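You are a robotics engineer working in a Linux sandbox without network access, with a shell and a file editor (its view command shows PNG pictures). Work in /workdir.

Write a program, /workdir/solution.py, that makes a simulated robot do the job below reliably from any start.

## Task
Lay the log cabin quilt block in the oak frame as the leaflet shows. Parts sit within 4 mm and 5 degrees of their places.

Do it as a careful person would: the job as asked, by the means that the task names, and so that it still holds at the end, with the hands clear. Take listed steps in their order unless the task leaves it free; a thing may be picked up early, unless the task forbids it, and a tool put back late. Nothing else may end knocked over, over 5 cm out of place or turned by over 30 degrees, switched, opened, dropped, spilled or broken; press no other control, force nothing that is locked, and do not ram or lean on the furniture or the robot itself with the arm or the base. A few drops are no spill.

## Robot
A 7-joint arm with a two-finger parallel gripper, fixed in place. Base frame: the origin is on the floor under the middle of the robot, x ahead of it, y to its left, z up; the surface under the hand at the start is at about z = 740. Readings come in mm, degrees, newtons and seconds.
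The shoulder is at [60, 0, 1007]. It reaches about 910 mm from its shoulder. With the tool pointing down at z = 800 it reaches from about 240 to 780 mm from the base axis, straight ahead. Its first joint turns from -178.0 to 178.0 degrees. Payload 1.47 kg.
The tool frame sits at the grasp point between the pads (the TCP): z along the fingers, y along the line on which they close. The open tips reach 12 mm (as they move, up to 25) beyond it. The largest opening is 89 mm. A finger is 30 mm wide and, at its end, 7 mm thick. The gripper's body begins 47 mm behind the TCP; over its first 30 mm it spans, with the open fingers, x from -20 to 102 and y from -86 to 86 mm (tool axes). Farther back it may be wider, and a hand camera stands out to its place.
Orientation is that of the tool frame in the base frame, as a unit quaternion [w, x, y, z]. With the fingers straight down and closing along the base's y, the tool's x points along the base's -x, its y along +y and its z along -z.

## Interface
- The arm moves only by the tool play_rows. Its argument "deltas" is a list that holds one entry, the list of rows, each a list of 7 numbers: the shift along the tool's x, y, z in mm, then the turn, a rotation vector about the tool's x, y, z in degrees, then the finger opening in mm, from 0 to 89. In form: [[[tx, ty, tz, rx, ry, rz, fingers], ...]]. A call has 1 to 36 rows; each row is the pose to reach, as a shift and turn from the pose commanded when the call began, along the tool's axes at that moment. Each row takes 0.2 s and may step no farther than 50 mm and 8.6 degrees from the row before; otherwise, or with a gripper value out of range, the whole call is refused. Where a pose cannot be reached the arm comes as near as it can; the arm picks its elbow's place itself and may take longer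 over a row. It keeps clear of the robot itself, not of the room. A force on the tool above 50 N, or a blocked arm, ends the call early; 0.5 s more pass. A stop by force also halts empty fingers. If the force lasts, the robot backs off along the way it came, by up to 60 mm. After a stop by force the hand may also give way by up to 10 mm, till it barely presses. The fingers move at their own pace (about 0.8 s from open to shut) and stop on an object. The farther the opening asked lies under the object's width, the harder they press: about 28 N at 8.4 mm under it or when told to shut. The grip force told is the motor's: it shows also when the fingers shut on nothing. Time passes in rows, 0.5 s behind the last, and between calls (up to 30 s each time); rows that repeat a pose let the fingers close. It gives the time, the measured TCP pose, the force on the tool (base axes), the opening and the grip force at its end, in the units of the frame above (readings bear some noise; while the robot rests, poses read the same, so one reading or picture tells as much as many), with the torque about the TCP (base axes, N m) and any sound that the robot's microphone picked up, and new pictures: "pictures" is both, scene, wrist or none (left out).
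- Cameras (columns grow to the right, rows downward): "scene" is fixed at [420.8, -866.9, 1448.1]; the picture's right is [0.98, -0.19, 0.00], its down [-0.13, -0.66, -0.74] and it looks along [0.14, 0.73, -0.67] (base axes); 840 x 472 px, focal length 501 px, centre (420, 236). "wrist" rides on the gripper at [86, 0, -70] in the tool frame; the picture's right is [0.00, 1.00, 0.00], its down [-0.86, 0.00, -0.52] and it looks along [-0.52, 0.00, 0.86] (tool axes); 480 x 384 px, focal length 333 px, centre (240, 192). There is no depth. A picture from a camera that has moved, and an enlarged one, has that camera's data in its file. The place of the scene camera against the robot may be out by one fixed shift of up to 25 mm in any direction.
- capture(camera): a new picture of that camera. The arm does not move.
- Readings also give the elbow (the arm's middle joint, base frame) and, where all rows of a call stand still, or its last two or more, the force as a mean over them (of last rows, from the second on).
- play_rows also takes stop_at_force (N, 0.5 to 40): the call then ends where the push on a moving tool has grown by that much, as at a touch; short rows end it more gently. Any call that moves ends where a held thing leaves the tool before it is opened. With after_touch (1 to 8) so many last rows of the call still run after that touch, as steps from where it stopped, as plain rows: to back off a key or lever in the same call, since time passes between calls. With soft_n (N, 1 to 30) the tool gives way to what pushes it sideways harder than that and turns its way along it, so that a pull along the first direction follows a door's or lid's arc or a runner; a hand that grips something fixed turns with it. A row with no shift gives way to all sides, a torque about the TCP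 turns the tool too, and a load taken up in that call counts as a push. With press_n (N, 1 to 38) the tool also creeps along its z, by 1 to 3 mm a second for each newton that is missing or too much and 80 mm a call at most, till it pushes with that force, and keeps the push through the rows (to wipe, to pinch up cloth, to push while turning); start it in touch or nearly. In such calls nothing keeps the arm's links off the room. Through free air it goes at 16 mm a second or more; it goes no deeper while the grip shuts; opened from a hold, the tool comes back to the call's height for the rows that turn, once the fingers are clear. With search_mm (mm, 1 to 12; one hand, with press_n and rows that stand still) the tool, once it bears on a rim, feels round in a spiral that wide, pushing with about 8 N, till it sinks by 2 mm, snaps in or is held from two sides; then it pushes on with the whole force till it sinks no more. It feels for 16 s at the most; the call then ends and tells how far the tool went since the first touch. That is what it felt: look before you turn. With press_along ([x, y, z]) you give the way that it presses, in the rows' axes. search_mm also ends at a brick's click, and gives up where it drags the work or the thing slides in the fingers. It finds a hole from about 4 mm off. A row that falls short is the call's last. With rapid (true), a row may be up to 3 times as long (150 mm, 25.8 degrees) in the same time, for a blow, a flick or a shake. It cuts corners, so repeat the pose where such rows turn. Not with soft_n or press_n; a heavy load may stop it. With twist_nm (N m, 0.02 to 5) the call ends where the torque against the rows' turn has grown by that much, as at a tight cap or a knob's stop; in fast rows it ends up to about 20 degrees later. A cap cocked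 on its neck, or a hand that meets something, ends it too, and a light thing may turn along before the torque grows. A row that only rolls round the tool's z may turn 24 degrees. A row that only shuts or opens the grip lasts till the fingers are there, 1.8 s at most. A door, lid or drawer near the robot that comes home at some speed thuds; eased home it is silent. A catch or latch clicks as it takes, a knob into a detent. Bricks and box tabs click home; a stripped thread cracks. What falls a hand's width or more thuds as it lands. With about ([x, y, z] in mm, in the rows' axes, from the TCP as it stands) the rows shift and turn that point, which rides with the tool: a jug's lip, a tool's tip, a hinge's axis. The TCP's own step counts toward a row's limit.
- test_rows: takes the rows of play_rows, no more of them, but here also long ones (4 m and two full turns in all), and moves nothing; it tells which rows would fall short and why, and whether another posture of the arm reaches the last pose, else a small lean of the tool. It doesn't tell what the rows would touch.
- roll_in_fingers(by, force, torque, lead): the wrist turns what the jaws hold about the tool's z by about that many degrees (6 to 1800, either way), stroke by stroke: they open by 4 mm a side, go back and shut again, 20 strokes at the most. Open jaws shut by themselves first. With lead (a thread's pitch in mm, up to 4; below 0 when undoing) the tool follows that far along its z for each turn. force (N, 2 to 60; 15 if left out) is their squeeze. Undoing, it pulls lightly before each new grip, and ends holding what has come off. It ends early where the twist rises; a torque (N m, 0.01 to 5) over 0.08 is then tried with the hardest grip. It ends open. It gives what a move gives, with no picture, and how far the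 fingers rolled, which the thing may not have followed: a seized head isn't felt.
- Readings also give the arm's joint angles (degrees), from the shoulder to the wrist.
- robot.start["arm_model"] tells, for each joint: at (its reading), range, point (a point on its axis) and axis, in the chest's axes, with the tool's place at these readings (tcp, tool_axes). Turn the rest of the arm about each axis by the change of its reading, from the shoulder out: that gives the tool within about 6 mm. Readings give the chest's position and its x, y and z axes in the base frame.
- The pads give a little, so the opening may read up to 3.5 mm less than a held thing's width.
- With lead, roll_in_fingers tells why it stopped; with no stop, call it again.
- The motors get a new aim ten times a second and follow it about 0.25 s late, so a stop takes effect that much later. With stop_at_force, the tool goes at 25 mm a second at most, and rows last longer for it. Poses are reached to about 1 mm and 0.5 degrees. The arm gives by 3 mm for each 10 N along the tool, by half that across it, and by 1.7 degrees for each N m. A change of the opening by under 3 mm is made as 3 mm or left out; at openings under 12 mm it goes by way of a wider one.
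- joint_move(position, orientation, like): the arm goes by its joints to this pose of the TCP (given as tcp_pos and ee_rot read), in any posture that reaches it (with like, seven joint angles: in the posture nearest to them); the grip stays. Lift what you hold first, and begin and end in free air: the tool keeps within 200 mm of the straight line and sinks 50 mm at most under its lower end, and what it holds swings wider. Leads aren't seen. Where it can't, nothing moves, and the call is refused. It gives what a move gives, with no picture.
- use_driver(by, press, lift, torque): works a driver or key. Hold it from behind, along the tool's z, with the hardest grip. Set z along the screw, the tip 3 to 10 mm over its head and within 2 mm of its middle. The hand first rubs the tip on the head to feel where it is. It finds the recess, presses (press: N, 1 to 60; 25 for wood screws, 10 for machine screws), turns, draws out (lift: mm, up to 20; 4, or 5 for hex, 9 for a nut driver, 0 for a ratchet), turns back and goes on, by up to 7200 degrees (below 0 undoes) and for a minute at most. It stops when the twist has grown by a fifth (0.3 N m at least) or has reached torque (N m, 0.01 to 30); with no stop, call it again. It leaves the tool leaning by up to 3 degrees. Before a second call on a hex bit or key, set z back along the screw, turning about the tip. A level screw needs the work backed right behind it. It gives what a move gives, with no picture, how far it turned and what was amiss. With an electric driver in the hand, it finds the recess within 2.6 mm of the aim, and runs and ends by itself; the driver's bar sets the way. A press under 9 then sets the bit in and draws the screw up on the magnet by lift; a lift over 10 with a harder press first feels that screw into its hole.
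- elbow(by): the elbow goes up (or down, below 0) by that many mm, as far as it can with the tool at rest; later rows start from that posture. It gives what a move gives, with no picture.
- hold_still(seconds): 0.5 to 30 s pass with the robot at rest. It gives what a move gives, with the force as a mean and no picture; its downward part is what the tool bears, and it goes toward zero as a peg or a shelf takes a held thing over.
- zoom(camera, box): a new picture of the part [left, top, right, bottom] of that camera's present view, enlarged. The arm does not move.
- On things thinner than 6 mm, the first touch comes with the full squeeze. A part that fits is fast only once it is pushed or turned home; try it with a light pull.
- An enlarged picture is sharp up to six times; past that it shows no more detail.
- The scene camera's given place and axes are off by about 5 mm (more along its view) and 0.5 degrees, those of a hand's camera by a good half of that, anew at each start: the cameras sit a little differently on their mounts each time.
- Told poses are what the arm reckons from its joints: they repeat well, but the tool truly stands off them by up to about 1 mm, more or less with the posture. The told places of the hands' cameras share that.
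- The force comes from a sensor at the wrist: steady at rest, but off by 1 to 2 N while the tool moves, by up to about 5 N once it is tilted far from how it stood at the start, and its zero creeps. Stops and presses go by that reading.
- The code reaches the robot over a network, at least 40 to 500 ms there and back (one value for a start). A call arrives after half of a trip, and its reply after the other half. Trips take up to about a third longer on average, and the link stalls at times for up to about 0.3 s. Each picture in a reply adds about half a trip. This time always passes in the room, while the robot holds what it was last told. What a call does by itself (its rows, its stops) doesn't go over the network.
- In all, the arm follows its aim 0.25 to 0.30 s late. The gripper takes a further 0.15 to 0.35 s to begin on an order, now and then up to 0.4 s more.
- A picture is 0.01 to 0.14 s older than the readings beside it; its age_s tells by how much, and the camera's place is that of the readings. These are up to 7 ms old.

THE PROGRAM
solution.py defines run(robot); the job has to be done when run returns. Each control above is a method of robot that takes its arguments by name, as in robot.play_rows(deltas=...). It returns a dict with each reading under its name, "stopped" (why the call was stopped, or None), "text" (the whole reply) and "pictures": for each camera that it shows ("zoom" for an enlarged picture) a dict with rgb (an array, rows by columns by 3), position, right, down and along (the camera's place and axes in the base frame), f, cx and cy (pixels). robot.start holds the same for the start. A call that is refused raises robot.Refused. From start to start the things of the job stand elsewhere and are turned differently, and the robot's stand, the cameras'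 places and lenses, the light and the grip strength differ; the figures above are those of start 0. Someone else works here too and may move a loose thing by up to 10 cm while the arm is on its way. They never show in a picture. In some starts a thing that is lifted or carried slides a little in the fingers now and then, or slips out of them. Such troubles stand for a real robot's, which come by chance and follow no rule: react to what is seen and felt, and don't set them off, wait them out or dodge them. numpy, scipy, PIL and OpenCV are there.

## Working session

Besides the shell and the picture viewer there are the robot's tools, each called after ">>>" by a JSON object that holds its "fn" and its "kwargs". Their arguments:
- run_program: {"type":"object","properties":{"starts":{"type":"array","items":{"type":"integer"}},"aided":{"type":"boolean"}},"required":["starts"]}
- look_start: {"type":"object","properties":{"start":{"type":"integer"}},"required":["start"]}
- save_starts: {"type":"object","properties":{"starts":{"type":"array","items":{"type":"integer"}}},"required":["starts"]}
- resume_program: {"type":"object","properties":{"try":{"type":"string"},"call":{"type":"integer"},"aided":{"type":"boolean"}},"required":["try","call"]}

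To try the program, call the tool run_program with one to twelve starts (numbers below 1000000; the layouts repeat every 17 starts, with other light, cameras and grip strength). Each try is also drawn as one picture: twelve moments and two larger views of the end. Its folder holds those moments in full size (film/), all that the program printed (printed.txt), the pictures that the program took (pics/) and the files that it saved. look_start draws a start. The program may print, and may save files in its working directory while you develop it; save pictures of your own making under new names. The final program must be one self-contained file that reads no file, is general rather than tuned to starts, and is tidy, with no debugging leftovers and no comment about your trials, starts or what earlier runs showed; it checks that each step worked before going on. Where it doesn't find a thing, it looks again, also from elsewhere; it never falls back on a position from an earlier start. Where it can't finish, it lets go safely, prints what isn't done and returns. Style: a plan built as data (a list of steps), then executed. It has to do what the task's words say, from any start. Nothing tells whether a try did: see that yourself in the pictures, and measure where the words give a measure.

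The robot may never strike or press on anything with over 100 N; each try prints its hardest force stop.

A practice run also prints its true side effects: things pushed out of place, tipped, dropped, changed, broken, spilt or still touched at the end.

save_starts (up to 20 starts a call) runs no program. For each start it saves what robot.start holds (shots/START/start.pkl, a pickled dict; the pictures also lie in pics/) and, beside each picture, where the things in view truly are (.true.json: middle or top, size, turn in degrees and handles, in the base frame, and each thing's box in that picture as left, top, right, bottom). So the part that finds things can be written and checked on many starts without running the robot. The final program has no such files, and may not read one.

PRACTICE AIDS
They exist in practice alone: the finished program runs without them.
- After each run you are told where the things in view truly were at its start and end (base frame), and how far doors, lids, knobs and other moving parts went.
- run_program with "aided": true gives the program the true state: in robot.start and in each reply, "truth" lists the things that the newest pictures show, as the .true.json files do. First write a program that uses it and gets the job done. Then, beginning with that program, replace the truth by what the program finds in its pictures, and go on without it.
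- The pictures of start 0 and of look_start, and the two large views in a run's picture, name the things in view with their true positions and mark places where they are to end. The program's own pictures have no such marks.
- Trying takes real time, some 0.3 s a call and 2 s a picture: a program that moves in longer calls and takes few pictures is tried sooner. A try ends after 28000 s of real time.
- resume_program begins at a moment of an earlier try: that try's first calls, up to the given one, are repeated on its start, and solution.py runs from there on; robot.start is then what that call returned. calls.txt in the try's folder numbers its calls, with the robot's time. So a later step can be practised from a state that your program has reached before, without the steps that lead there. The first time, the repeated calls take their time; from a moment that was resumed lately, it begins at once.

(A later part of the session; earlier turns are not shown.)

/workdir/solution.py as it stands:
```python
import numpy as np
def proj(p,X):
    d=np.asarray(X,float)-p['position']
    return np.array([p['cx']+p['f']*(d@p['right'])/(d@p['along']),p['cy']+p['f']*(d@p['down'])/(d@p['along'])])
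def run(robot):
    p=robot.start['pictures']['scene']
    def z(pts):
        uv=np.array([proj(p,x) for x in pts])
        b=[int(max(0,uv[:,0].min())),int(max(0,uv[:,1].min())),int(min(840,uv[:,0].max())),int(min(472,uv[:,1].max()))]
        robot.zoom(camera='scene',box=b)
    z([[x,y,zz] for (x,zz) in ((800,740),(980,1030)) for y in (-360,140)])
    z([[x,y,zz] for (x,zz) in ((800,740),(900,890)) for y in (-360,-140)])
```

View /tmp/z.png

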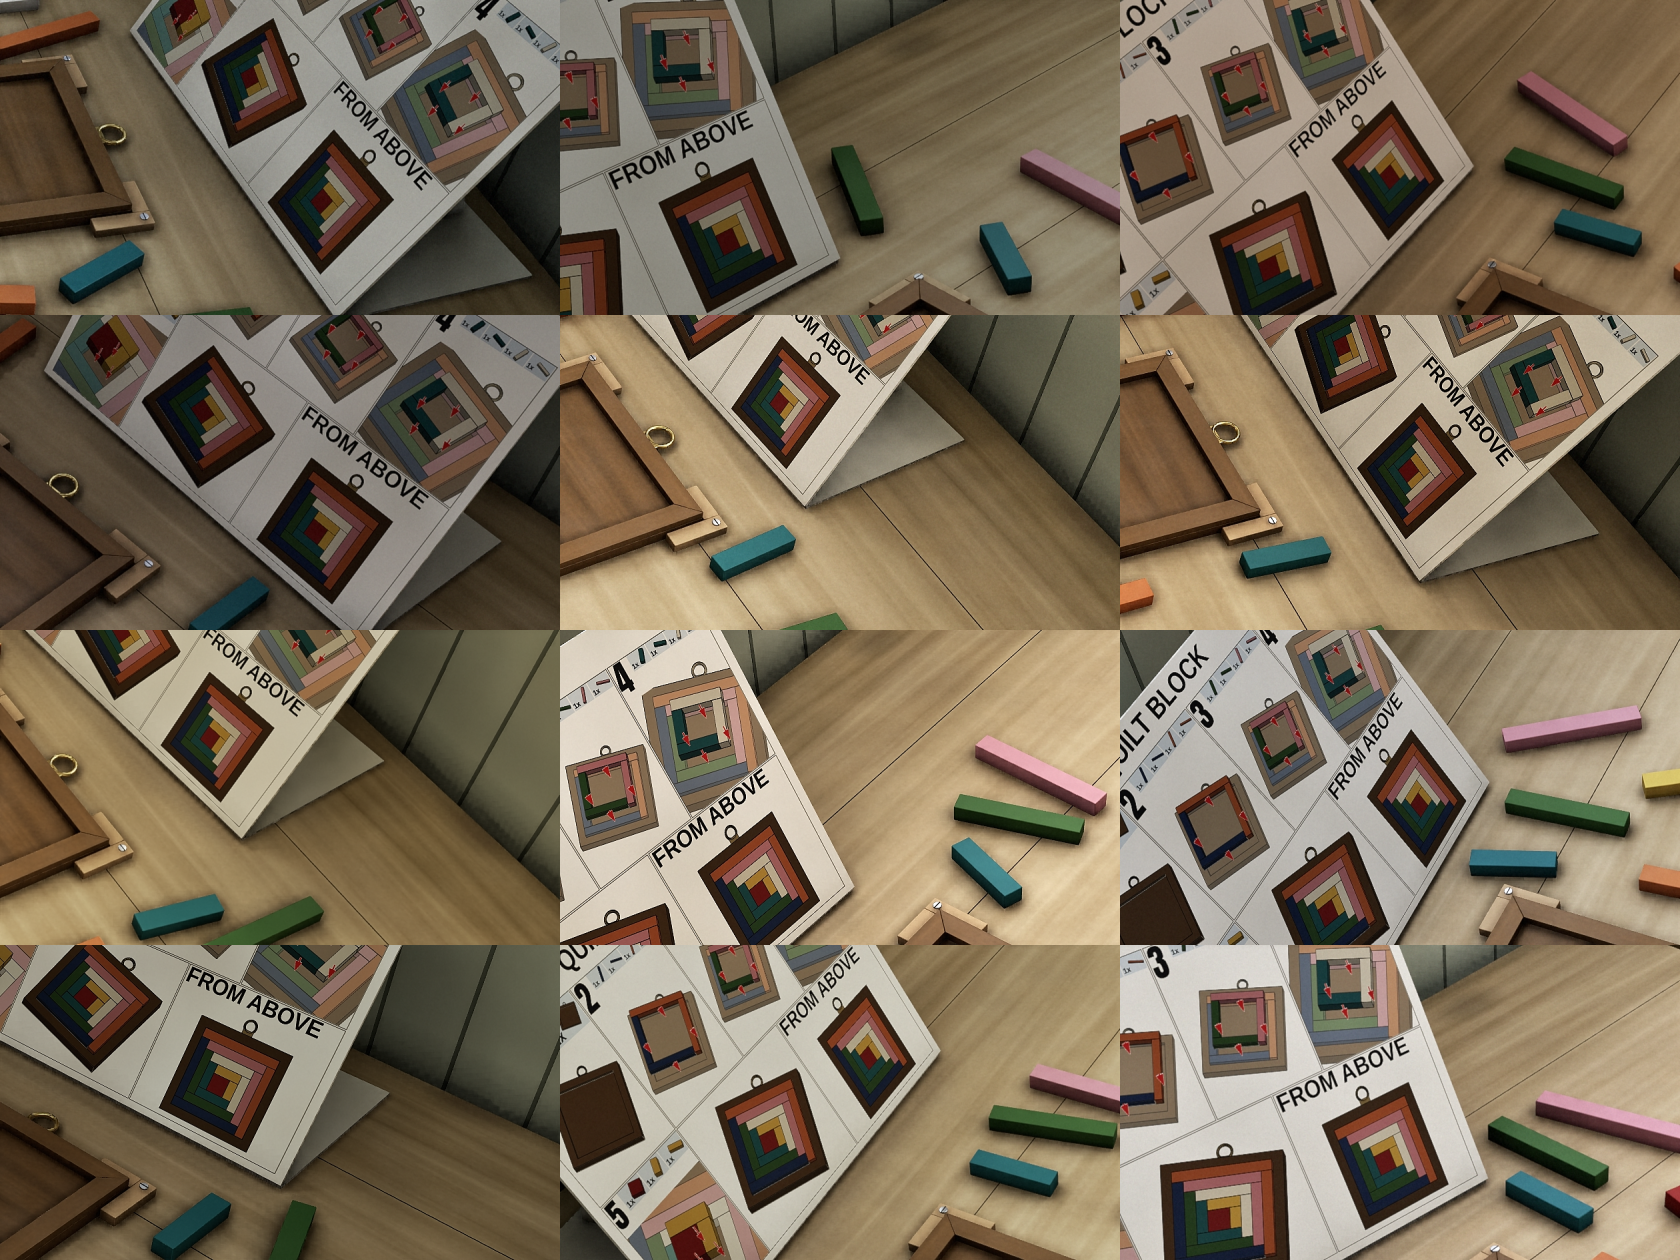

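```bash
cd /workdir; cat > /tmp/m3.py <<'EOF'
import json, numpy as np, cv2, glob
from PIL import Image
def cam(fn):
    j=json.load(open(fn)); return {k:np.array(v) for k,v in j.items()}
def ray(c,u,v):
    d=c['along']+c['right']*(u-c['cx'])/c['f']+c['down']*(v-c['cy'])/c['f']; return c['position'],d/np.linalg.norm(d)
def tri(rs):
    A=np.zeros((3,3));b=np.zeros(3)
    for o,d in rs:
        M=np.eye(3)-np.outer(d,d);A+=M;b+=M@o
    return np.linalg.solve(A,b)
obs={0:[(604,74),(749,187),(617,319),(523,184)],1:[(105,108),(317,37),(374,177),(191,275)],7:[(161,166),(324,62),(384,174),(250,287)],9:[(493,37),(671,96),(602,242),(444,162)],12:[(174,103),(316,-5),(394,104),(276,231)]}
P=[]
for k in range(4):
    p=tri([ray(cam(f'shots/{s}/pics/000_scene.json'),*o[k]) for s,o in obs.items()]); P.append(p); print(p.round())
P=np.array(P)
def rect(fn,W=1400,H=1000):
    c=cam(fn.replace('.png','.json')); im=np.array(Image.open(fn).convert('RGB'))
    d=P-c['position']; uv=np.stack([c['cx']+c['f']*(d@c['right'])/(d@c['along']),c['cy']+c['f']*(d@c['down'])/(d@c['along'])],1)
    Hm=cv2.getPerspectiveTransform(uv.astype('f4'),np.float32([[0,0],[W,0],[W,H],[0,H]]))
    return cv2.warpPerspective(im,Hm,(W,H),flags=cv2.INTER_CUBIC)
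a=rect('runs/003_start11/pics/001_zoom.png')
Image.fromarray(np.clip(a*1.3,0,255).astype('u1')).save('/tmp/r.png')
b=[rect(f'runs/003_start{s}/pics/002_zoom.png',2100,1500)[830:1500,1400:2100] for s in (1,4,7,9,11,5)]
Image.fromarray(np.clip(np.vstack([np.hstack(b[:3]),np.hstack(b[3:])])*1.5,0,255).astype('u1')).resize((1575,1005)).save('/tmp/r2.png')
EOF
python3 /tmp/m3.py
```

```text
[1027.  146.  978.]
[1049. -294.  965.]
[ 891. -307.  693.]
[879. 147. 699.]
```

View /tmp/r.png

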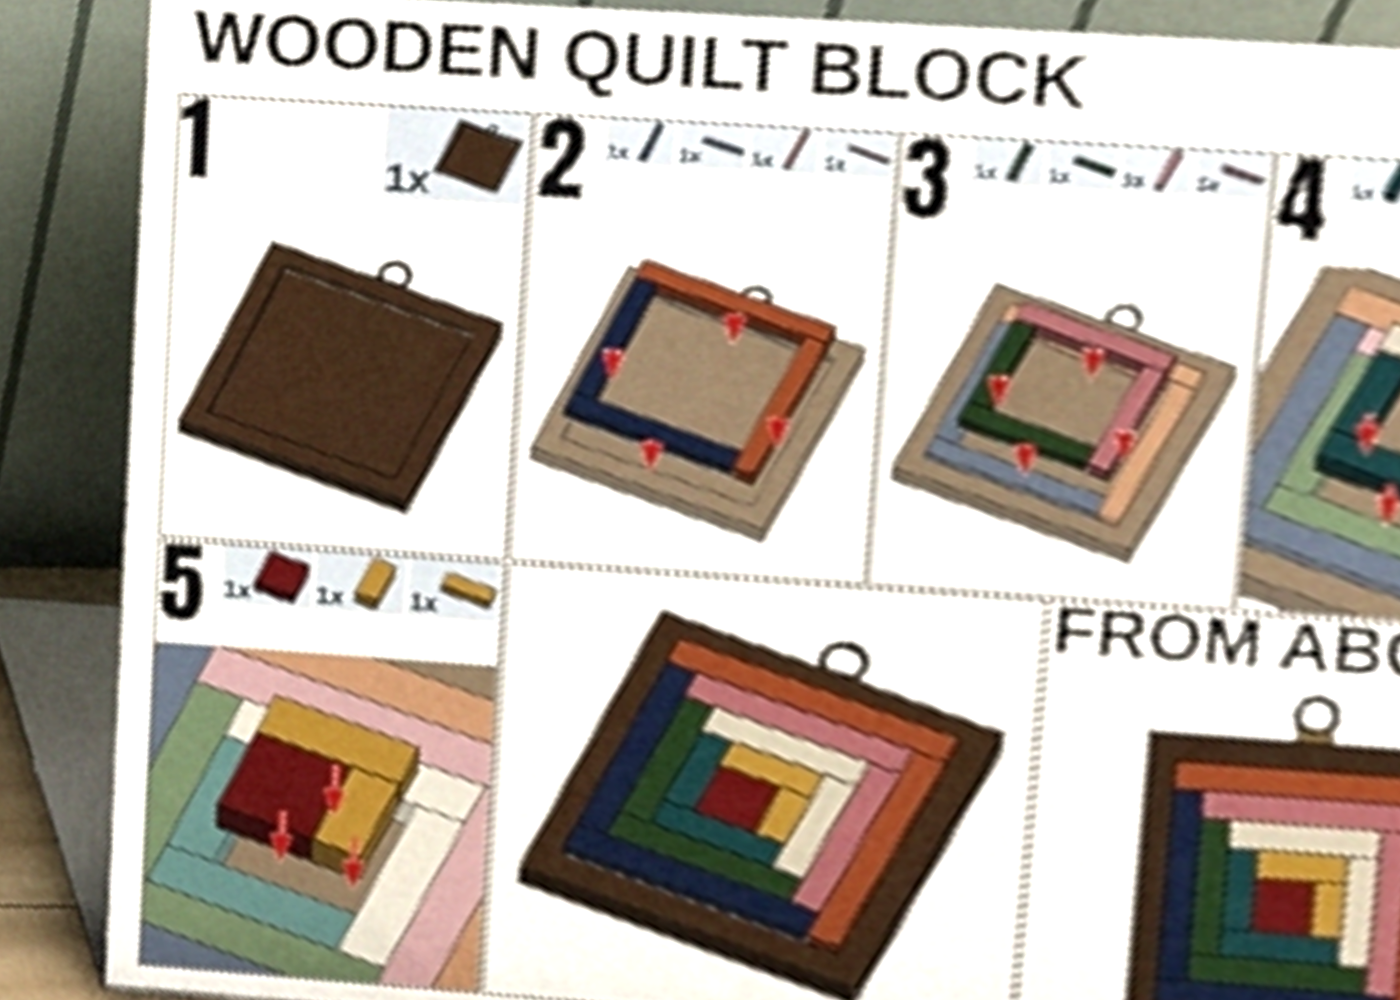

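View /tmp/r2.png

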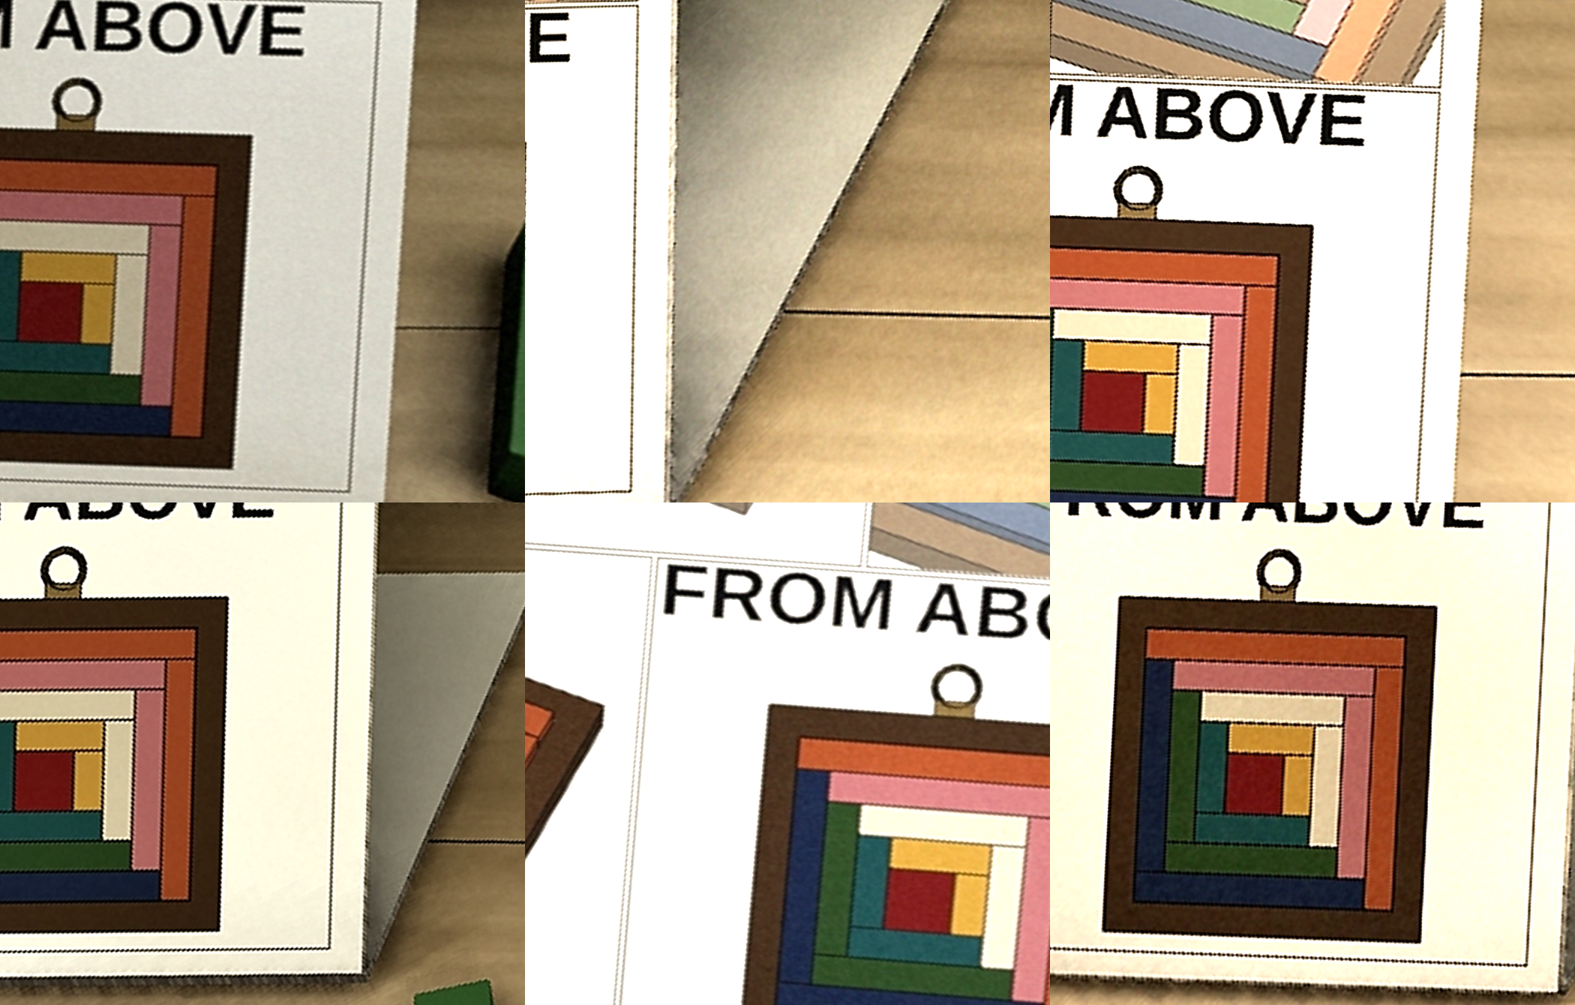

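```bash
mkdir -p /workdir/dev; cd /workdir; cat > dev/base0.py <<'EOF'
import numpy as np, pickle, math
from scipy.spatial.transform import Rotation as Rot, Slerp
def down(yaw, tilt=0.0):
    c,s=math.cos(math.radians(yaw)),math.sin(math.radians(yaw))
    R=np.array([[c,s,0],[s,-c,0],[0,0,-1.0]])
    return R@Rot.from_euler('y',tilt,degrees=True).as_matrix()
def q2R(q): return Rot.from_quat([q[1],q[2],q[3],q[0]]).as_matrix()
def R2q(R):
    q=Rot.from_matrix(R).as_quat(); return [float(q[3]),float(q[0]),float(q[1]),float(q[2])]
class Arm:
    def __init__(s,robot):
        s.r=robot; s.last=robot.start; s.sync(); s.g=s.last['grip_width']; s.log=[]
    def sync(s):
        s.p=np.array(s.last['tcp_pos'],float); s.R=q2R(s.last['ee_rot'])
    def show(s,tag):
        l=s.last; e=Rot.from_matrix(s.R.T@q2R(l['ee_rot'])).as_rotvec(degrees=True)
        print(tag,'t',l['time_s'],'p',l['tcp_pos'],'dp',np.round(np.array(l['tcp_pos'])-s.p,1),'dR',e.round(2),'F',l['contact_force'],'T',l['torque'],'w',l['grip_width'],l['finger_force'],'J',l['joint angles'],l['stopped'])
    def jm(s,p,R,like=None):
        kw={} if like is None else {'like':like}
        s.last=s.r.joint_move(position=[float(v) for v in p],orientation=R2q(R),**kw); s.p=np.array(p,float); s.R=R
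    def go(s,p=None,R=None,g=None,step=40,hold=0,pics=None,**kw):
        p=s.p if p is None else np.array(p,float); R=s.R if R is None else R
        if g is not None: s.g=g
        rv=Rot.from_matrix(s.R.T@R).as_rotvec(degrees=True); d=s.R.T@(p-s.p)
        n=max(1,math.ceil(np.linalg.norm(d)/step),math.ceil(np.linalg.norm(rv)/8))
        rows=[[*map(float,d*k/n),*map(float,rv*k/n),float(s.g)] for k in range(1,n+1)]
        rows+= [rows[-1]]*hold
        if pics: kw['pictures']=pics
        s.last=s.r.play_rows(deltas=[rows],**kw); s.p=p; s.R=R
        if s.last['stopped']: s.sync()
        if pics: s.log.append(s.last)
        return s.last
EOF
cat dev/base0.py > solution.py; cat >> solution.py <<'EOF'
def run(robot):
    a=Arm(robot)
    a.jm([450,-100,950],down(0),[-15,0,0,110,0,70,-15]); a.show('jm')
    print(a.last['text'])
    a.go([630,-100,900],pics='both'); a.show('over')
    print(a.last['text'])
    for yaw in (90,0,-90):
        a.go([630,-100,900],down(yaw),pics='wrist'); a.show('yaw')
    a.go([420,-100,800],down(0)); a.show('')
    for g in (89,60,40,30,20,0):
        a.go([420,-100,772],g=g,hold=4); a.show('g%d'%g)
        a.go([420,-100,745],step=1,stop_at_force=3); a.show('touch')
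        if g==89: print(a.last['text'])
        a.last=robot.hold_still(seconds=0.5); a.show('still')
    a.go([420,-100,820],pics='both'); a.go([630,-100,820]); a.go([630,-100,780])
    a.go([630,-100,760],step=1,stop_at_force=3); a.show('floor')
    z=a.p[2]+3
    a.go([630,-100,z])
    for yaw in (0,):
        for d in ((1,0),(-1,0),(0,1),(0,-1)):
            d=np.array([*d,0]); c=np.array([630,-100,z])
            a.go(c+d*68); a.go(c+d*95,step=1,stop_at_force=3); a.show('wall %s'%d)
            a.go(c)
    a.go([630,-100,800]); a.go([630,0,800]); a.go([630,0,770],step=1,stop_at_force=3); a.show('rim')
    a.go([630,0,850]); a.go([500,-100,900])
    pickle.dump(a.log,open('log.pkl','wb'))
EOF
```

```text
(no output)
```

>>> {"fn": "run_program", "kwargs": {"starts": [0], "aided": true}}

```text
start 0: the program ran to its end; ended at 101 s after 46 calls; force stops 0; side effects: none; picture: runs/004_start0/film.png
truly, at the start (base frame, mm): red square middle [546.0, -507.0, 748.0], turned 26.0 degrees; short yellow strip middle [549.0, 207.0, 748.0], turned 6.0 degrees; long yellow strip middle [573.0, -444.0, 748.0], turned -12.0 degrees; short teal strip middle [545.0, 76.0, 748.0], turned 25.0 degrees; long teal strip middle [692.0, -273.0, 748.0], turned 24.0 degrees; short white strip middle [881.0, 185.0, 748.0], turned -8.0 degrees; long white strip middle [700.0, 137.0, 748.0], turned 0.0 degrees; short green strip middle [596.0, 322.0, 748.0], turned 22.0 degrees; long green strip middle [737.0, -345.0, 748.0], turned -3.0 degrees; short pink strip middle [503.0, -332.0, 748.0], turned -1.0 degrees; long pink strip middle [669.0, -394.0, 748.0], turned -2.0 degrees; short blue strip middle [556.0, 141.0, 748.0], turned -8.0 degrees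; long blue strip middle [742.0, 249.0, 748.0], turned 0.0 degrees; short orange strip middle [548.0, -277.0, 748.0], turned -12.0 degrees; long orange strip middle [715.0, 61.0, 748.0], turned 15.0 degrees; oak frame middle [648.0, -100.0, 750.0], turned -90.0 degrees
truly, at the end (base frame, mm): red square middle [546.0, -507.0, 748.0], turned 26.0 degrees; long yellow strip middle [573.0, -444.0, 748.0], turned -12.0 degrees; short teal strip middle [545.0, 76.0, 748.0], turned 25.0 degrees; long teal strip middle [692.0, -273.0, 748.0], turned 24.0 degrees; short white strip middle [881.0, 185.0, 748.0], turned -8.0 degrees; long white strip middle [700.0, 137.0, 748.0], turned 0.0 degrees; short green strip middle [596.0, 322.0, 748.0], turned 22.0 degrees; long green strip middle [737.0, -345.0, 748.0], turned -3.0 degrees; short pink strip middle [503.0, -332.0, 748.0], turned -1.0 degrees; long pink strip middle [669.0, -394.0, 748.0], turned -2.0 degrees; short blue strip middle [556.0, 141.0, 748.0], turned -8.0 degrees; long blue strip middle [742.0, 249.0, 748.0], turned 0.0 degrees; short orange strip middle [548.0, -277.0, 748.0], turned -12.0 degrees; long orange strip middle [715.0, 61.0, 748.0], turned 15.0 degrees; oak frame middle [647.0, -101.0, 750.0], turned -90.0 degrees; leaflet middle [948.0, -139.0, 873.0], turned -86.0 degrees
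 0. 0.] F [-0.3, -0.2, -0.1] T [0.03, -0.05, 0.0] w 0.0 22.3 J [-8.2, 5.3, -7.1, 149.1, 1.7, 25.6, -16.8] None
touch t 54.8 p [419.7, -100.0, 764.4] dp [0. 0. 0.] dR [0. 0. 0.] F [-0.3, -0.2, 0.6] T [0.03, -0.02, 0.0] w 0.0 22.2 J [-8.3, 6.8, -7.0, 149.1, 2.2, 24.2, -17.2] stopped in row 11: the force on the tool changed by as much as was asked; the commanded pose now lies on the row's line, as far along as the tool got
still t 55.9 p [419.8, -100.0, 764.4] dp [0.1 0.  0. ] dR [ 0.    0.11 -0.  ] F [-0.2, -0.2, 0.2] T [0.03, -0.02, 0.0] w 0.0 22.8 J [-8.3, 6.7, -7.0, 149.1, 2.2, 24.1, -17.2] None
floor t 62.9 p [630.4, -99.7, 776.3] dp [0. 0. 0.] dR [0. 0. 0.] F [0.0, -0.4, 0.1] T [0.06, 0.0, -0.01] w 0.0 22.2 J [-6.3, 34.9, -4.1, 101.5, 3.5, 43.7, -12.2] stopped in row 7: the force on the tool changed by as much as was asked; the commanded pose now lies on the row's line, as far along as the tool got
wall [1 0 0] t 68.7 p [706.1, -100.3, 778.1] dp [0. 0. 0.] dR [0. 0. 0.] F [-0.7, -0.1, 0.1] T [0.0, -0.01, 0.0] w 0.0 21.7 J [-6.3, 48.6, -3.7, 77.1, 3.5, 54.4, -10.7] stopped in row 11: the force on the tool changed by as much as was asked; the commanded pose now lies on the row's line, as far along as the tool got
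wall [-1  0  0] t 74.1 p [553.5, -99.9, 780.3] dp [0. 0. 0.] dR [0. 0. 0.] F [1.2, 0.0, 0.1] T [0.01, 0.0, 0.0] w 0.0 21.8 J [-7.0, 22.8, -4.5, 120.9, 3.1, 36.3, -13.7] stopped in row 12: the force on the tool changed by as much as was asked; the commanded pose now lies on the row's line, as far along as the tool got
wall [0 1 0] t 81.2 p [629.9, -15.0, 778.2] dp [0. 0. 0.] dR [0. 0. 0.] F [0.0, -1.2, -0.2] T [0.03, -0.01, 0.0] w 0.0 23.4 J [0.9, 33.2, -2.8, 104.0, 2.3, 42.8, -3.0] stopped in row 21: the force on the tool changed by as much as was asked; the commanded pose now lies on the row's line, as far along as the tool got
wall [ 0 -1  0] t 88.3 p [630.3, -185.1, 779.7] dp [0. 0. 0.] dR [0. 0. 0.] F [0.0, 1.1, -0.3] T [0.04, -0.01, 0.0] w 0.0 23.2 J [-14.2, 38.1, -4.6, 95.4, 4.1, 46.6, -20.5] stopped in row 19: the force on the tool changed by as much as was asked; the commanded pose now lies on the row's line, as far along as the tool got
rim t 97.7 p [629.6, 0.8, 784.2] dp [0. 0. 0.] dR [0. 0. 0.] F [0.1, -0.3, 0.0] T [0.03, -0.02, 0.0] w 0.0 22.7 J [1.9, 32.5, -2.1, 104.1, 1.7, 43.4, -1.1] stopped in row 18: the force on the tool changed by as much as was asked; the commanded pose now lies on the row's line, as far along as the tool got
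```

```bash
cd /workdir; cut -c1-230 runs/004_start0/printed.txt | head -70; ls runs/004_start0 runs/004_start0/pics; head -5 runs/004_start0/calls.txt | cut -c1-300
```

```text
jm t 3.7 p [450.2, -99.8, 949.7] dp [ 0.2  0.2 -0.3] dR [ 0.23  0.   -0.23] F [0.0, -0.3, 0.2] T [0.04, 0.0, 0.0] w 88.8 0.0 J [-15.2, -11.5, 0.7, 132.2, 0.4, 59.4, -14.9] None
time_s: 3.7
tcp_pos: [450.2, -99.8, 949.7]
ee_rot: [-0.002, 1.0, 0.002, 0.0]
contact_force: [0.0, -0.3, 0.2]
torque: [0.04, 0.0, 0.0]
grip_width: 88.8
finger_force: 0.0
joint angles: [-15.2, -11.5, 0.7, 132.2, 0.4, 59.4, -14.9]
elbow: [52.9, 3.0, 1305.0]
chest position: [-0.0, -0.0, 1007.2]
chest axes: [[1.0, 0.0, 0.0], [0.0, 1.0, 0.0], [0.0, 0.0, 1.0]]
over t 6.1 p [629.9, -100.6, 901.3] dp [-0.1 -0.6  1.3] dR [ 0.23  0.   -0.11] F [0.0, 0.1, -0.2] T [-0.01, -0.01, 0.0] w 88.8 0.0 J [-12.1, 24.2, 2.3, 96.0, -0.9, 59.9, -9.6] None
time_s: 6.1
tcp_pos: [629.9, -100.6, 901.3]
ee_rot: [-0.002, 1.0, 0.001, 0.0]
contact_force: [0.0, 0.1, -0.2]
torque: [-0.01, -0.01, 0.0]
grip_width: 88.8
finger_force: 0.0
joint angles: [-12.1, 24.2, 2.3, 96.0, -0.9, 59.9, -9.6]
elbow: [225.1, -33.0, 1252.9]
joints allow a turn about the tool's z of: [220.0, -200.0]
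chest position: [-0.0, -0.0, 1007.2]
chest axes: [[1.0, 0.0, 0.0], [0.0, 1.0, 0.0], [0.0, 0.0, 1.0]]
yaw t 10.2 p [629.9, -99.9, 900.2] dp [-0.1  0.1  0.2] dR [ 0.08 -0.08  0.08] F [-0.2, -0.3, 0.2] T [0.04, -0.03, 0.01] w 88.8 0.2 J [-23.1, 24.9, 15.6, 96.1, -7.6, 60.0, -95.0] None
yaw t 13.4 p [630.1, -99.4, 900.2] dp [0.1 0.6 0.2] dR [0.23 0.   0.11] F [0.2, -0.1, 0.1] T [0.0, 0.03, 0.0] w 88.8 0.2 J [-11.4, 24.2, 1.6, 96.1, -0.5, 59.7, -9.5] None
yaw t 16.5 p [630.3, -100.2, 900.1] dp [ 0.3 -0.2  0.1] dR [0.16 0.   0.16] F [-0.2, -0.1, 0.5] T [0.01, -0.03, 0.0] w 88.8 0.1 J [0.4, 24.7, -12.4, 96.0, 6.0, 59.9, 76.3] None
 t 19.8 p [419.8, -100.1, 800.3] dp [-0.2 -0.1  0.3] dR [0.11 0.11 0.  ] F [0.2, -0.2, 0.2] T [0.02, 0.02, 0.0] w 88.8 0.1 J [-8.3, 0.2, -7.3, 148.6, 0.3, 31.2, -15.8] None
g89 t 21.5 p [420.2, -100.6, 772.4] dp [ 0.2 -0.6  0.4] dR [0.11 0.11 0.  ] F [-0.5, 0.0, 0.2] T [-0.01, -0.08, 0.0] w 88.8 0.1 J [-8.3, 5.3, -7.1, 149.0, 1.8, 25.7, -16.9] None
touch t 26.5 p [419.8, -100.3, 752.3] dp [0. 0. 0.] dR [0. 0. 0.] F [-0.2, -0.1, 0.6] T [0.02, 0.0, 0.0] w 88.8 0.1 J [-8.5, 9.1, -6.6, 149.1, 3.1, 21.8, -17.9] stopped in row 22: the force on the tool changed by as much as was as
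time_s: 26.5
tcp_pos: [419.8, -100.3, 752.3]
ee_rot: [-0.001, 1.0, 0.0, 0.001]
contact_force: [-0.2, -0.1, 0.6]
torque: [0.02, 0.0, 0.0]
grip_width: 88.8
finger_force: 0.1
joint angles: [-8.5, 9.1, -6.6, 149.1, 3.1, 21.8, -17.9]
elbow: [156.1, -20.1, 1288.1]
joints allow a turn about the tool's z of: [240.0, -200.0]
chest position: [-0.0, -0.0, 1007.2]
chest axes: [[1.0, 0.0, 0.0], [0.0, 1.0, 0.0], [0.0, 0.0, 1.0]]
stopped in row 22: the force on the tool changed by as much as was asked; the commanded pose now lies on the row's line, as far along as the tool got
still t 27.7 p [419.9, -100.3, 752.3] dp [0.1 0.  0. ] dR [0. 0. 0.] F [-0.1, -0.2, 0.3] T [0.03, -0.01, 0.0] w 88.8 0.2 J [-8.5, 9.1, -6.6, 149.1, 3.1, 21.8, -18.0] None
g60 t 29.4 p [419.6, -100.1, 772.3] dp [-0.4 -0.1  0.3] dR [0. 0. 0.] F [-0.2, -0.3, -0.1] T [0.04, -0.03, -0.01] w 60.1 0.0 J [-8.2, 5.2, -7.1, 149.1, 1.8, 25.7, -16.9] None
touch t 32.7 p [420.3, -100.2, 761.1] dp [0. 0. 0.] dR [0. 0. 0.] F [-0.2, 0.2, 0.6] T [-0.02, -0.05, 0.01] w 60.1 0.1 J [-8.3, 7.4, -6.9, 149.0, 2.5, 23.5, -17.4] stopped in row 13: the force on the tool changed by as much as was
still t 33.9 p [420.2, -100.2, 761.1] dp [-0.1  0.   0. ] dR [0. 0. 0.] F [-0.1, -0.1, 0.5] T [0.0, -0.05, 0.01] w 60.1 0.1 J [-8.3, 7.4, -6.9, 149.1, 2.5, 23.5, -17.4] None
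g40 t 35.6 p [419.9, -100.2, 771.6] dp [-0.1 -0.2 -0.4] dR [0. 0. 0.] F [-0.1, -0.2, -0.1] T [0.02, -0.01, 0.0] w 39.9 0.1 J [-8.2, 5.3, -7.1, 149.1, 1.8, 25.6, -16.9] None
touch t 38.3 p [420.0, -99.7, 764.3] dp [0. 0. 0.] dR [0. 0. 0.] F [0.0, -0.1, 0.7] T [0.01, -0.01, 0.0] w 39.9 0.0 J [-8.2, 6.8, -7.0, 149.1, 2.2, 24.1, -17.2] stopped in row 10: the force on the tool changed by as much as was as
still t 39.4 p [420.0, -99.7, 764.3] dp [0. 0. 0.] dR [0. 0. 0.] F [-0.2, -0.2, 0.7] T [0.03, -0.02, 0.0] w 39.9 0.1 J [-8.3, 6.8, -6.9, 149.1, 2.3, 24.1, -17.2] None
g30 t 41.1 p [419.5, -99.8, 772.0] dp [-0.5  0.2  0. ] dR [0. 0. 0.] F [0.0, -0.1, 0.1] T [0.02, 0.0, 0.0] w 30.0 0.1 J [-8.2, 5.3, -7.1, 149.1, 1.7, 25.6, -16.8] None
touch t 43.7 p [419.9, -99.9, 764.9] dp [0. 0. 0.] dR [0. 0. 0.] F [0.1, -0.3, 0.5] T [0.03, 0.03, 0.01] w 30.0 0.2 J [-8.2, 6.7, -7.0, 149.1, 2.2, 24.3, -17.1] stopped in row 9: the force on the tool changed by as much as was ask
still t 44.9 p [419.9, -99.9, 764.9] dp [0. 0. 0.] dR [ 0.    0.11 -0.  ] F [0.1, -0.1, 0.0] T [0.02, 0.02, 0.0] w 30.0 0.0 J [-8.3, 6.7, -7.0, 149.1, 2.2, 24.2, -17.2] None
g20 t 46.7 p [420.2, -99.9, 771.5] dp [ 0.2  0.1 -0.5] dR [ 0.    0.11 -0.  ] F [0.0, 0.0, 0.2] T [-0.01, 0.0, 0.0] w 20.1 0.2 J [-8.2, 5.4, -7.1, 149.0, 1.8, 25.5, -16.8] None
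touch t 49.1 p [420.4, -100.0, 765.0] dp [0. 0. 0.] dR [0. 0. 0.] F [-0.1, -0.1, 0.5] T [0.0, -0.01, 0.01] w 20.1 0.2 J [-8.2, 6.7, -7.0, 149.0, 2.2, 24.3, -17.1] stopped in row 9: the force on the tool changed by as much as was a
still t 50.3 p [420.4, -100.0, 765.0] dp [0. 0. 0.] dR [0. 0. 0.] F [0.1, 0.0, 0.3] T [-0.01, 0.01, 0.01] w 20.1 0.1 J [-8.2, 6.7, -7.0, 149.0, 2.2, 24.3, -17.2] None
g0 t 52.0 p [419.7, -99.9, 771.8] dp [-0.3  0.1 -0.2] dR [0. 0. 0.] F [-0.3, -0.2, -0.1] T [0.03, -0.05, 0.0] w 0.0 22.3 J [-8.2, 5.3, -7.1, 149.1, 1.7, 25.6, -16.8] None
touch t 54.8 p [419.7, -100.0, 764.4] dp [0. 0. 0.] dR [0. 0. 0.] F [-0.3, -0.2, 0.6] T [0.03, -0.02, 0.0] w 0.0 22.2 J [-8.3, 6.8, -7.0, 149.1, 2.2, 24.2, -17.2] stopped in row 11: the force on the tool changed by as much as was 
still t 55.9 p [419.8, -100.0, 764.4] dp [0.1 0.  0. ] dR [ 0.    0.11 -0.  ] F [-0.2, -0.2, 0.2] T [0.03, -0.02, 0.0] w 0.0 22.8 J [-8.3, 6.7, -7.0, 149.1, 2.2, 24.1, -17.2] None
floor t 62.9 p [630.4, -99.7, 776.3] dp [0. 0. 0.] dR [0. 0. 0.] F [0.0, -0.4, 0.1] T [0.06, 0.0, -0.01] w 0.0 22.2 J [-6.3, 34.9, -4.1, 101.5, 3.5, 43.7, -12.2] stopped in row 7: the force on the tool changed by as much as was as
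wall [1 0 0] t 68.7 p [706.1, -100.3, 778.1] dp [0. 0. 0.] dR [0. 0. 0.] F [-0.7, -0.1, 0.1] T [0.0, -0.01, 0.0] w 0.0 21.7 J [-6.3, 48.6, -3.7, 77.1, 3.5, 54.4, -10.7] stopped in row 11: the force on the tool changed by as much a
wall [-1  0  0] t 74.1 p [553.5, -99.9, 780.3] dp [0. 0. 0.] dR [0. 0. 0.] F [1.2, 0.0, 0.1] T [0.01, 0.0, 0.0] w 0.0 21.8 J [-7.0, 22.8, -4.5, 120.9, 3.1, 36.3, -13.7] stopped in row 12: the force on the tool changed by as much a
wall [0 1 0] t 81.2 p [629.9, -15.0, 778.2] dp [0. 0. 0.] dR [0. 0. 0.] F [0.0, -1.2, -0.2] T [0.03, -0.01, 0.0] w 0.0 23.4 J [0.9, 33.2, -2.8, 104.0, 2.3, 42.8, -3.0] stopped in row 21: the force on the tool changed by as much as
wall [ 0 -1  0] t 88.3 p [630.3, -185.1, 779.7] dp [0. 0. 0.] dR [0. 0. 0.] F [0.0, 1.1, -0.3] T [0.04, -0.01, 0.0] w 0.0 23.2 J [-14.2, 38.1, -4.6, 95.4, 4.1, 46.6, -20.5] stopped in row 19: the force on the tool changed by as mu
rim t 97.7 p [629.6, 0.8, 784.2] dp [0. 0. 0.] dR [0. 0. 0.] F [0.1, -0.3, 0.0] T [0.03, -0.02, 0.0] w 0.0 22.7 J [1.9, 32.5, -2.1, 104.1, 1.7, 43.4, -1.1] stopped in row 18: the force on the tool changed by as much as was asked; 
runs/004_start0:
calls.txt
film
film.png
log.pkl
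pics
printed.txt
solution.py

runs/004_start0/pics:
000_scene.json
000_scene.png
000_wrist.json
000_wrist.png
002_scene.json
002_scene.png
002_wrist.json
002_wrist.png
003_wrist.json
003_wrist.png
004_wrist.json
004_wrist.png
006_wrist.json
006_wrist.png
033_scene.json
033_scene.png
033_wrist.json
033_wrist.png
1 3.7 s joint_move
2 6.1 s play_rows
3 10.2 s play_rows
4 13.4 s play_rows
5 16.5 s play_rows
```

```bash
cd /workdir; python3 - <<'EOF'
import glob,numpy as np
from PIL import Image
f=sorted(glob.glob('runs/004_start0/pics/*wrist.png'))[1:]
ims=[np.array(Image.open(x).convert('RGB')) for x in f]
while len(ims)<6: ims.append(ims[0]*0)
Image.fromarray(np.vstack([np.hstack(ims[:3]),np.hstack(ims[3:6])])).save('/tmp/a.png')
EOF
```

```text
(no output)
```

View /tmp/a.png

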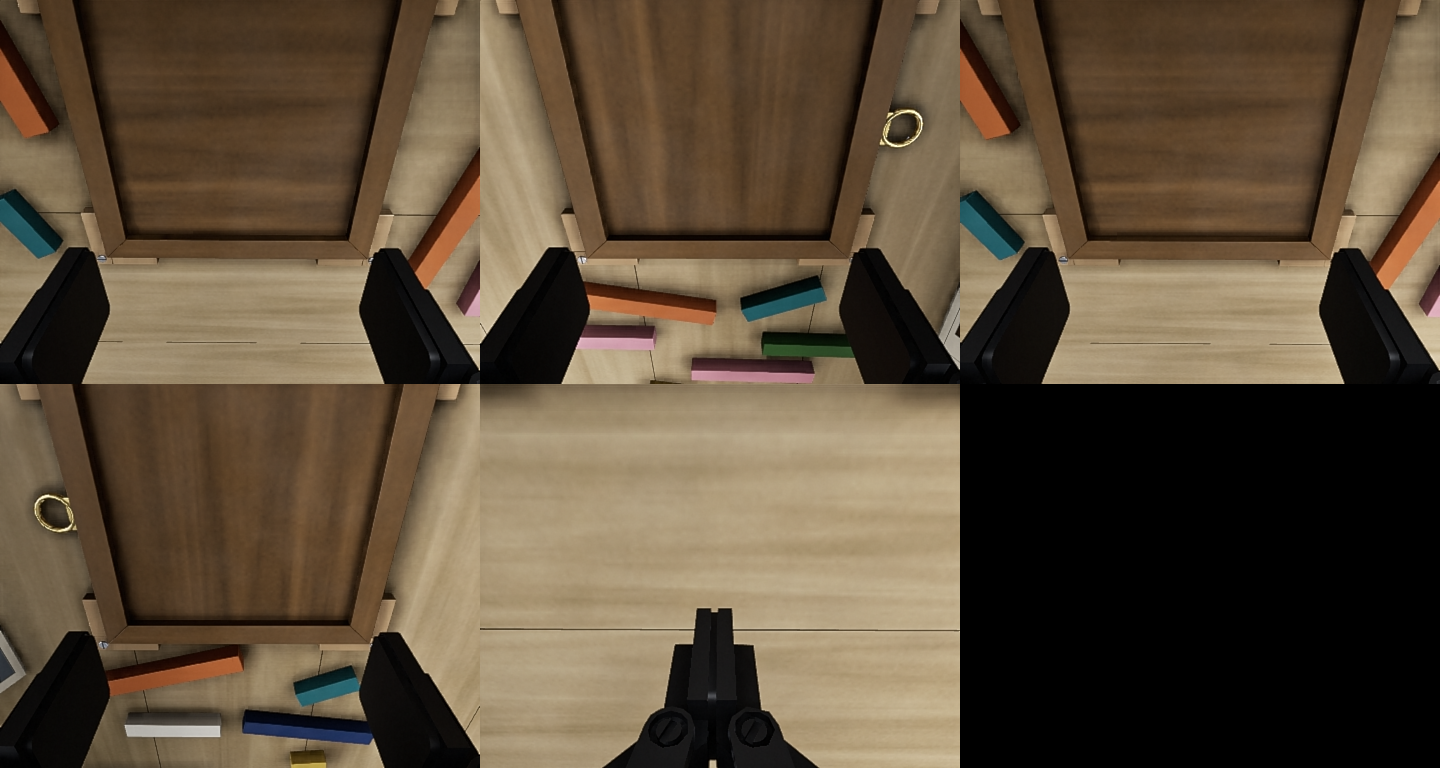

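```bash
cd /workdir; cat > dev/proto.py <<'EOF'
import numpy as np, pickle, math
from scipy.spatial.transform import Rotation as Rot
def axes(yaw, tilt=0.0):
    c,s=math.cos(math.radians(yaw)),math.sin(math.radians(yaw))
    R=np.array([[c,s,0],[s,-c,0],[0,0,-1.0]])
    return R@Rot.from_euler('y',tilt,degrees=True).as_matrix()
def q2R(q): return Rot.from_quat([q[1],q[2],q[3],q[0]]).as_matrix()
def R2q(R):
    q=Rot.from_matrix(R).as_quat(); return [float(q[3]),float(q[0]),float(q[1]),float(q[2])]
def unit(a): return np.array([math.cos(math.radians(a)),math.sin(math.radians(a)),0])
class Arm:
    def __init__(s,robot):
        s.r=robot; s.last=robot.start; s.g=89; s.log=[]; s.T={}; s.note(robot.start,'start')
    def note(s,r,tag):
        for t in r.get('truth') or []: s.T[t['name']]=t
        if r.get('pictures'): s.log.append(dict(tag=tag,**{k:v for k,v in r.items() if k!='text'}))
    def show(s,tag):
        l=s.last; e=Rot.from_matrix(s.R.T@q2R(l['ee_rot'])).as_rotvec(degrees=True)
        print('  ',tag,l['time_s'],l['tcp_pos'],'dp',np.round(np.array(l['tcp_pos'])-s.p,1),'dR',e.round(1),'F',l['contact_force'],'w',l['grip_width'],l['finger_force'],(l['stopped'] or '')[:110])
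    def jm(s,p,yaw,tilt):
        j=math.degrees(math.atan2(p[1],p[0]-60))
        s.last=s.r.joint_move(position=[float(v) for v in p],orientation=R2q(axes(yaw,tilt)),like=[j,-10,0,110,0,90,j-yaw]); s.p=np.array(p,float); s.a=np.array([yaw,tilt],float); s.R=axes(*s.a)
    def go(s,p=None,yaw=None,tilt=None,g=None,step=40,hold=0,pics=None,**kw):
        p=s.p if p is None else np.array(p,float); a=np.array([s.a[0] if yaw is None else yaw, s.a[1] if tilt is None else tilt],float)
        if g is not None: s.g=g
        n=max(1,math.ceil(np.linalg.norm(p-s.p)/step),math.ceil(np.linalg.norm(a-s.a)/8))
        if n+hold>36 or abs(a[0]-s.a[0])>160:
            s.go((p+s.p)/2,*((a+s.a)/2),step=step,**kw)
            if s.last['stopped']: return s.last
            return s.go(p,*a,step=step,hold=hold,pics=pics,**kw)
        rows=[[*map(float,s.R.T@(p-s.p)*k/n),*map(float,Rot.from_matrix(s.R.T@axes(*(s.a+(a-s.a)*k/n))).as_rotvec(degrees=True)),float(s.g)] for k in range(1,n+1)]
        rows+= [rows[-1]]*hold
        if pics: kw['pictures']='wrist'
        s.last=s.r.play_rows(deltas=[rows],**kw); s.note(s.last,pics)
        k=1.0
        if s.last['stopped']:
            d=p-s.p
            if d@d>0: k=(np.array(s.last['tcp_pos'])-s.p)@d/(d@d)
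            if 'changed by as much' not in s.last['stopped']: print('STOP',s.last['time_s'],s.last['stopped'])
        s.p=s.p+(p-s.p)*k; s.a=s.a+(a-s.a)*k; s.R=axes(*s.a)
        return s.last
    def zoom(s,box,tag):
        r=s.r.zoom(camera='wrist',box=box); r={**s.last,**r}; s.note(r,tag)
PLAN=[('long orange strip',180,0,80,90),('short orange strip',160,80,-10,0),('long blue strip',160,-10,-80,90),('short blue strip',140,-80,0,0),
('long pink strip',140,0,60,90),('short pink strip',120,60,-10,0),('long green strip',120,-10,-60,90),('short green strip',100,-60,0,0),
('long white strip',100,0,40,90),('short white strip',80,40,-10,0),('long teal strip',80,-10,-40,90),('short teal strip',60,-40,0,0),
('long yellow strip',60,0,20,90),('short yellow strip',40,20,-10,0),('red square',40,-10,-10,0)]
OUT=[(1,0),(0,-1),(-1,0),(0,1)]
def run(robot):
    a=Arm(robot)
    try: job(a,robot)
    finally: pickle.dump(a.log,open('log.pkl','wb'))
def job(a,robot):
    a.jm([600,-100,1090],0,31); a.go(pics='survey'); a.show('s')
    a.go([600,-380,1090],pics='survey'); a.go([600,220,1090],pics='survey')
    f=a.T['oak frame']; print(f)
    C=np.array([f['centre'][0]-18,f['centre'][1],0.])
    for yaw in (90,0,-90):
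        a.go(C+unit(yaw)*30+[0,0,930],yaw,0,pics='cal'); a.show('cal')
    a.go(C+[-30,0,960],0,25,pics='cal')
    a.go(C+[0,0,860],0,0,pics='cal')
    for i,(name,L,u,v,yaw) in enumerate(PLAN):
        print(name)
        for attempt in range(4):
            t=a.T[name]; c=np.array(t['centre']); W=40 if i==14 else 20
            r=math.hypot(c[0]-60,c[1]); off=max(0,L/2-70)
            if r+off>712:
                gp=c-unit(t['yaw'])*(L/2-20); r=math.hypot(gp[0]-60,gp[1])
                tilt=float(np.interp(r,[660,780,815,840],[5,25,35,45]))
                z=744+25*math.cos(math.radians(tilt))+15*math.sin(math.radians(tilt))
                gp=gp-unit(t['yaw'])*(25*math.sin(math.radians(tilt))-15*math.cos(math.radians(tilt))*0.5)
                a.go([*gp[:2],z+70],t['yaw'],tilt,g=60,pics='near '+name); a.show('far hover %.0f'%tilt)
                if np.linalg.norm(np.array(a.T[name]['centre'])-c)>3: print('MOVED',c,a.T[name]); continue
                a.go([*gp[:2],z+25],g=33); a.go([*gp[:2],z],step=5,stop_at_force=5); a.show('down')
                a.go(g=0); a.show('shut'); a.go([*gp[:2],z+40],step=20,pics='held '+name); a.show('lift'); print('   ',a.T[name])
                a.go([400,-140,z+40],0,step=30,pics='held '+name); a.show('carry'); print('   ',a.T[name])
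                a.go([400,-140,z+6],step=10); a.go([400,-140,z-4],step=1.5,stop_at_force=2); a.show('put')
                a.go(g=33); a.go([400,-140,840],pics='put'); continue
            gp=c+unit(t['yaw'])*off
            a.go([*gp[:2],840],t['yaw'],0,g=75,pics='near '+name)
            if np.linalg.norm(np.array(a.T[name]['centre'])-c)>3: print('MOVED',c,a.T[name]); continue
            z=769 if i<14 else 772.5
            a.go([*gp[:2],790],g=W+13); a.go([*gp[:2],z],step=5,stop_at_force=5); a.show('down')
            a.go(g=0); a.show('shut')
            a.go([*gp[:2],810],step=20,pics='held '+name); a.show('lift'); print('   ',a.T[name]['centre'],a.T[name]['yaw'],a.T[name]['tilt'])
            if a.last['grip_width']<10: a.go([*gp[:2],860],g=89,pics='lost'); continue
            out=np.array([*OUT[i%4],0])*(i<14)
            tg=C+[v,-u,0]-out*11
            a.go(tg+unit(yaw)*off+[0,0,810],yaw,step=30,pics='held '+name); a.show('carry'); print('   ',a.T[name]['centre'],a.T[name]['yaw'],a.T[name]['tilt'])
            if a.last['grip_width']<10: a.go(a.p+[0,0,100],g=89,pics='lost'); print(a.T[name]); continue
            a.go([*a.p[:2],z+31],step=10,pics='hover '+name); a.show('hover')
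            a.zoom([120,0,360,192] if L>100 else [120,100,360,292],'hoverzoom '+name)
            e=(np.array(a.T[name]['centre'])-tg)@unit(yaw)
            if abs(e)>1.5: print('SHIFT',e); a.go(a.p-unit(yaw)*e)
            a.go([*a.p[:2],z+8],step=1.5,stop_at_force=2); a.show('set, want %.1f'%(z+12))
            a.go(g=W+4); a.go([*a.p[:2],802],step=10)
            if i<14:
                q=tg-out*21; a.go([*q[:2],802],g=0); a.go([*q[:2],783],step=5,stop_at_force=3); a.show('behind')
                a.go(a.p+out*22,step=1.5,stop_at_force=4); a.show('pushed'); a.go(a.p-out*3); a.go([*a.p[:2],802])
            a.go(C+[0,0,880],0,g=89,pics='laid '+name); print('   ',a.T[name]['centre'],a.T[name]['yaw'],a.T[name]['tilt'],'want',C+[v,-u,0])
            break
    a.go(C+[-30,0,930],0,31,pics='end'); a.zoom([60,0,420,288],'endzoom')
EOF
cp dev/proto.py solution.py
```

```text
(no output)
```

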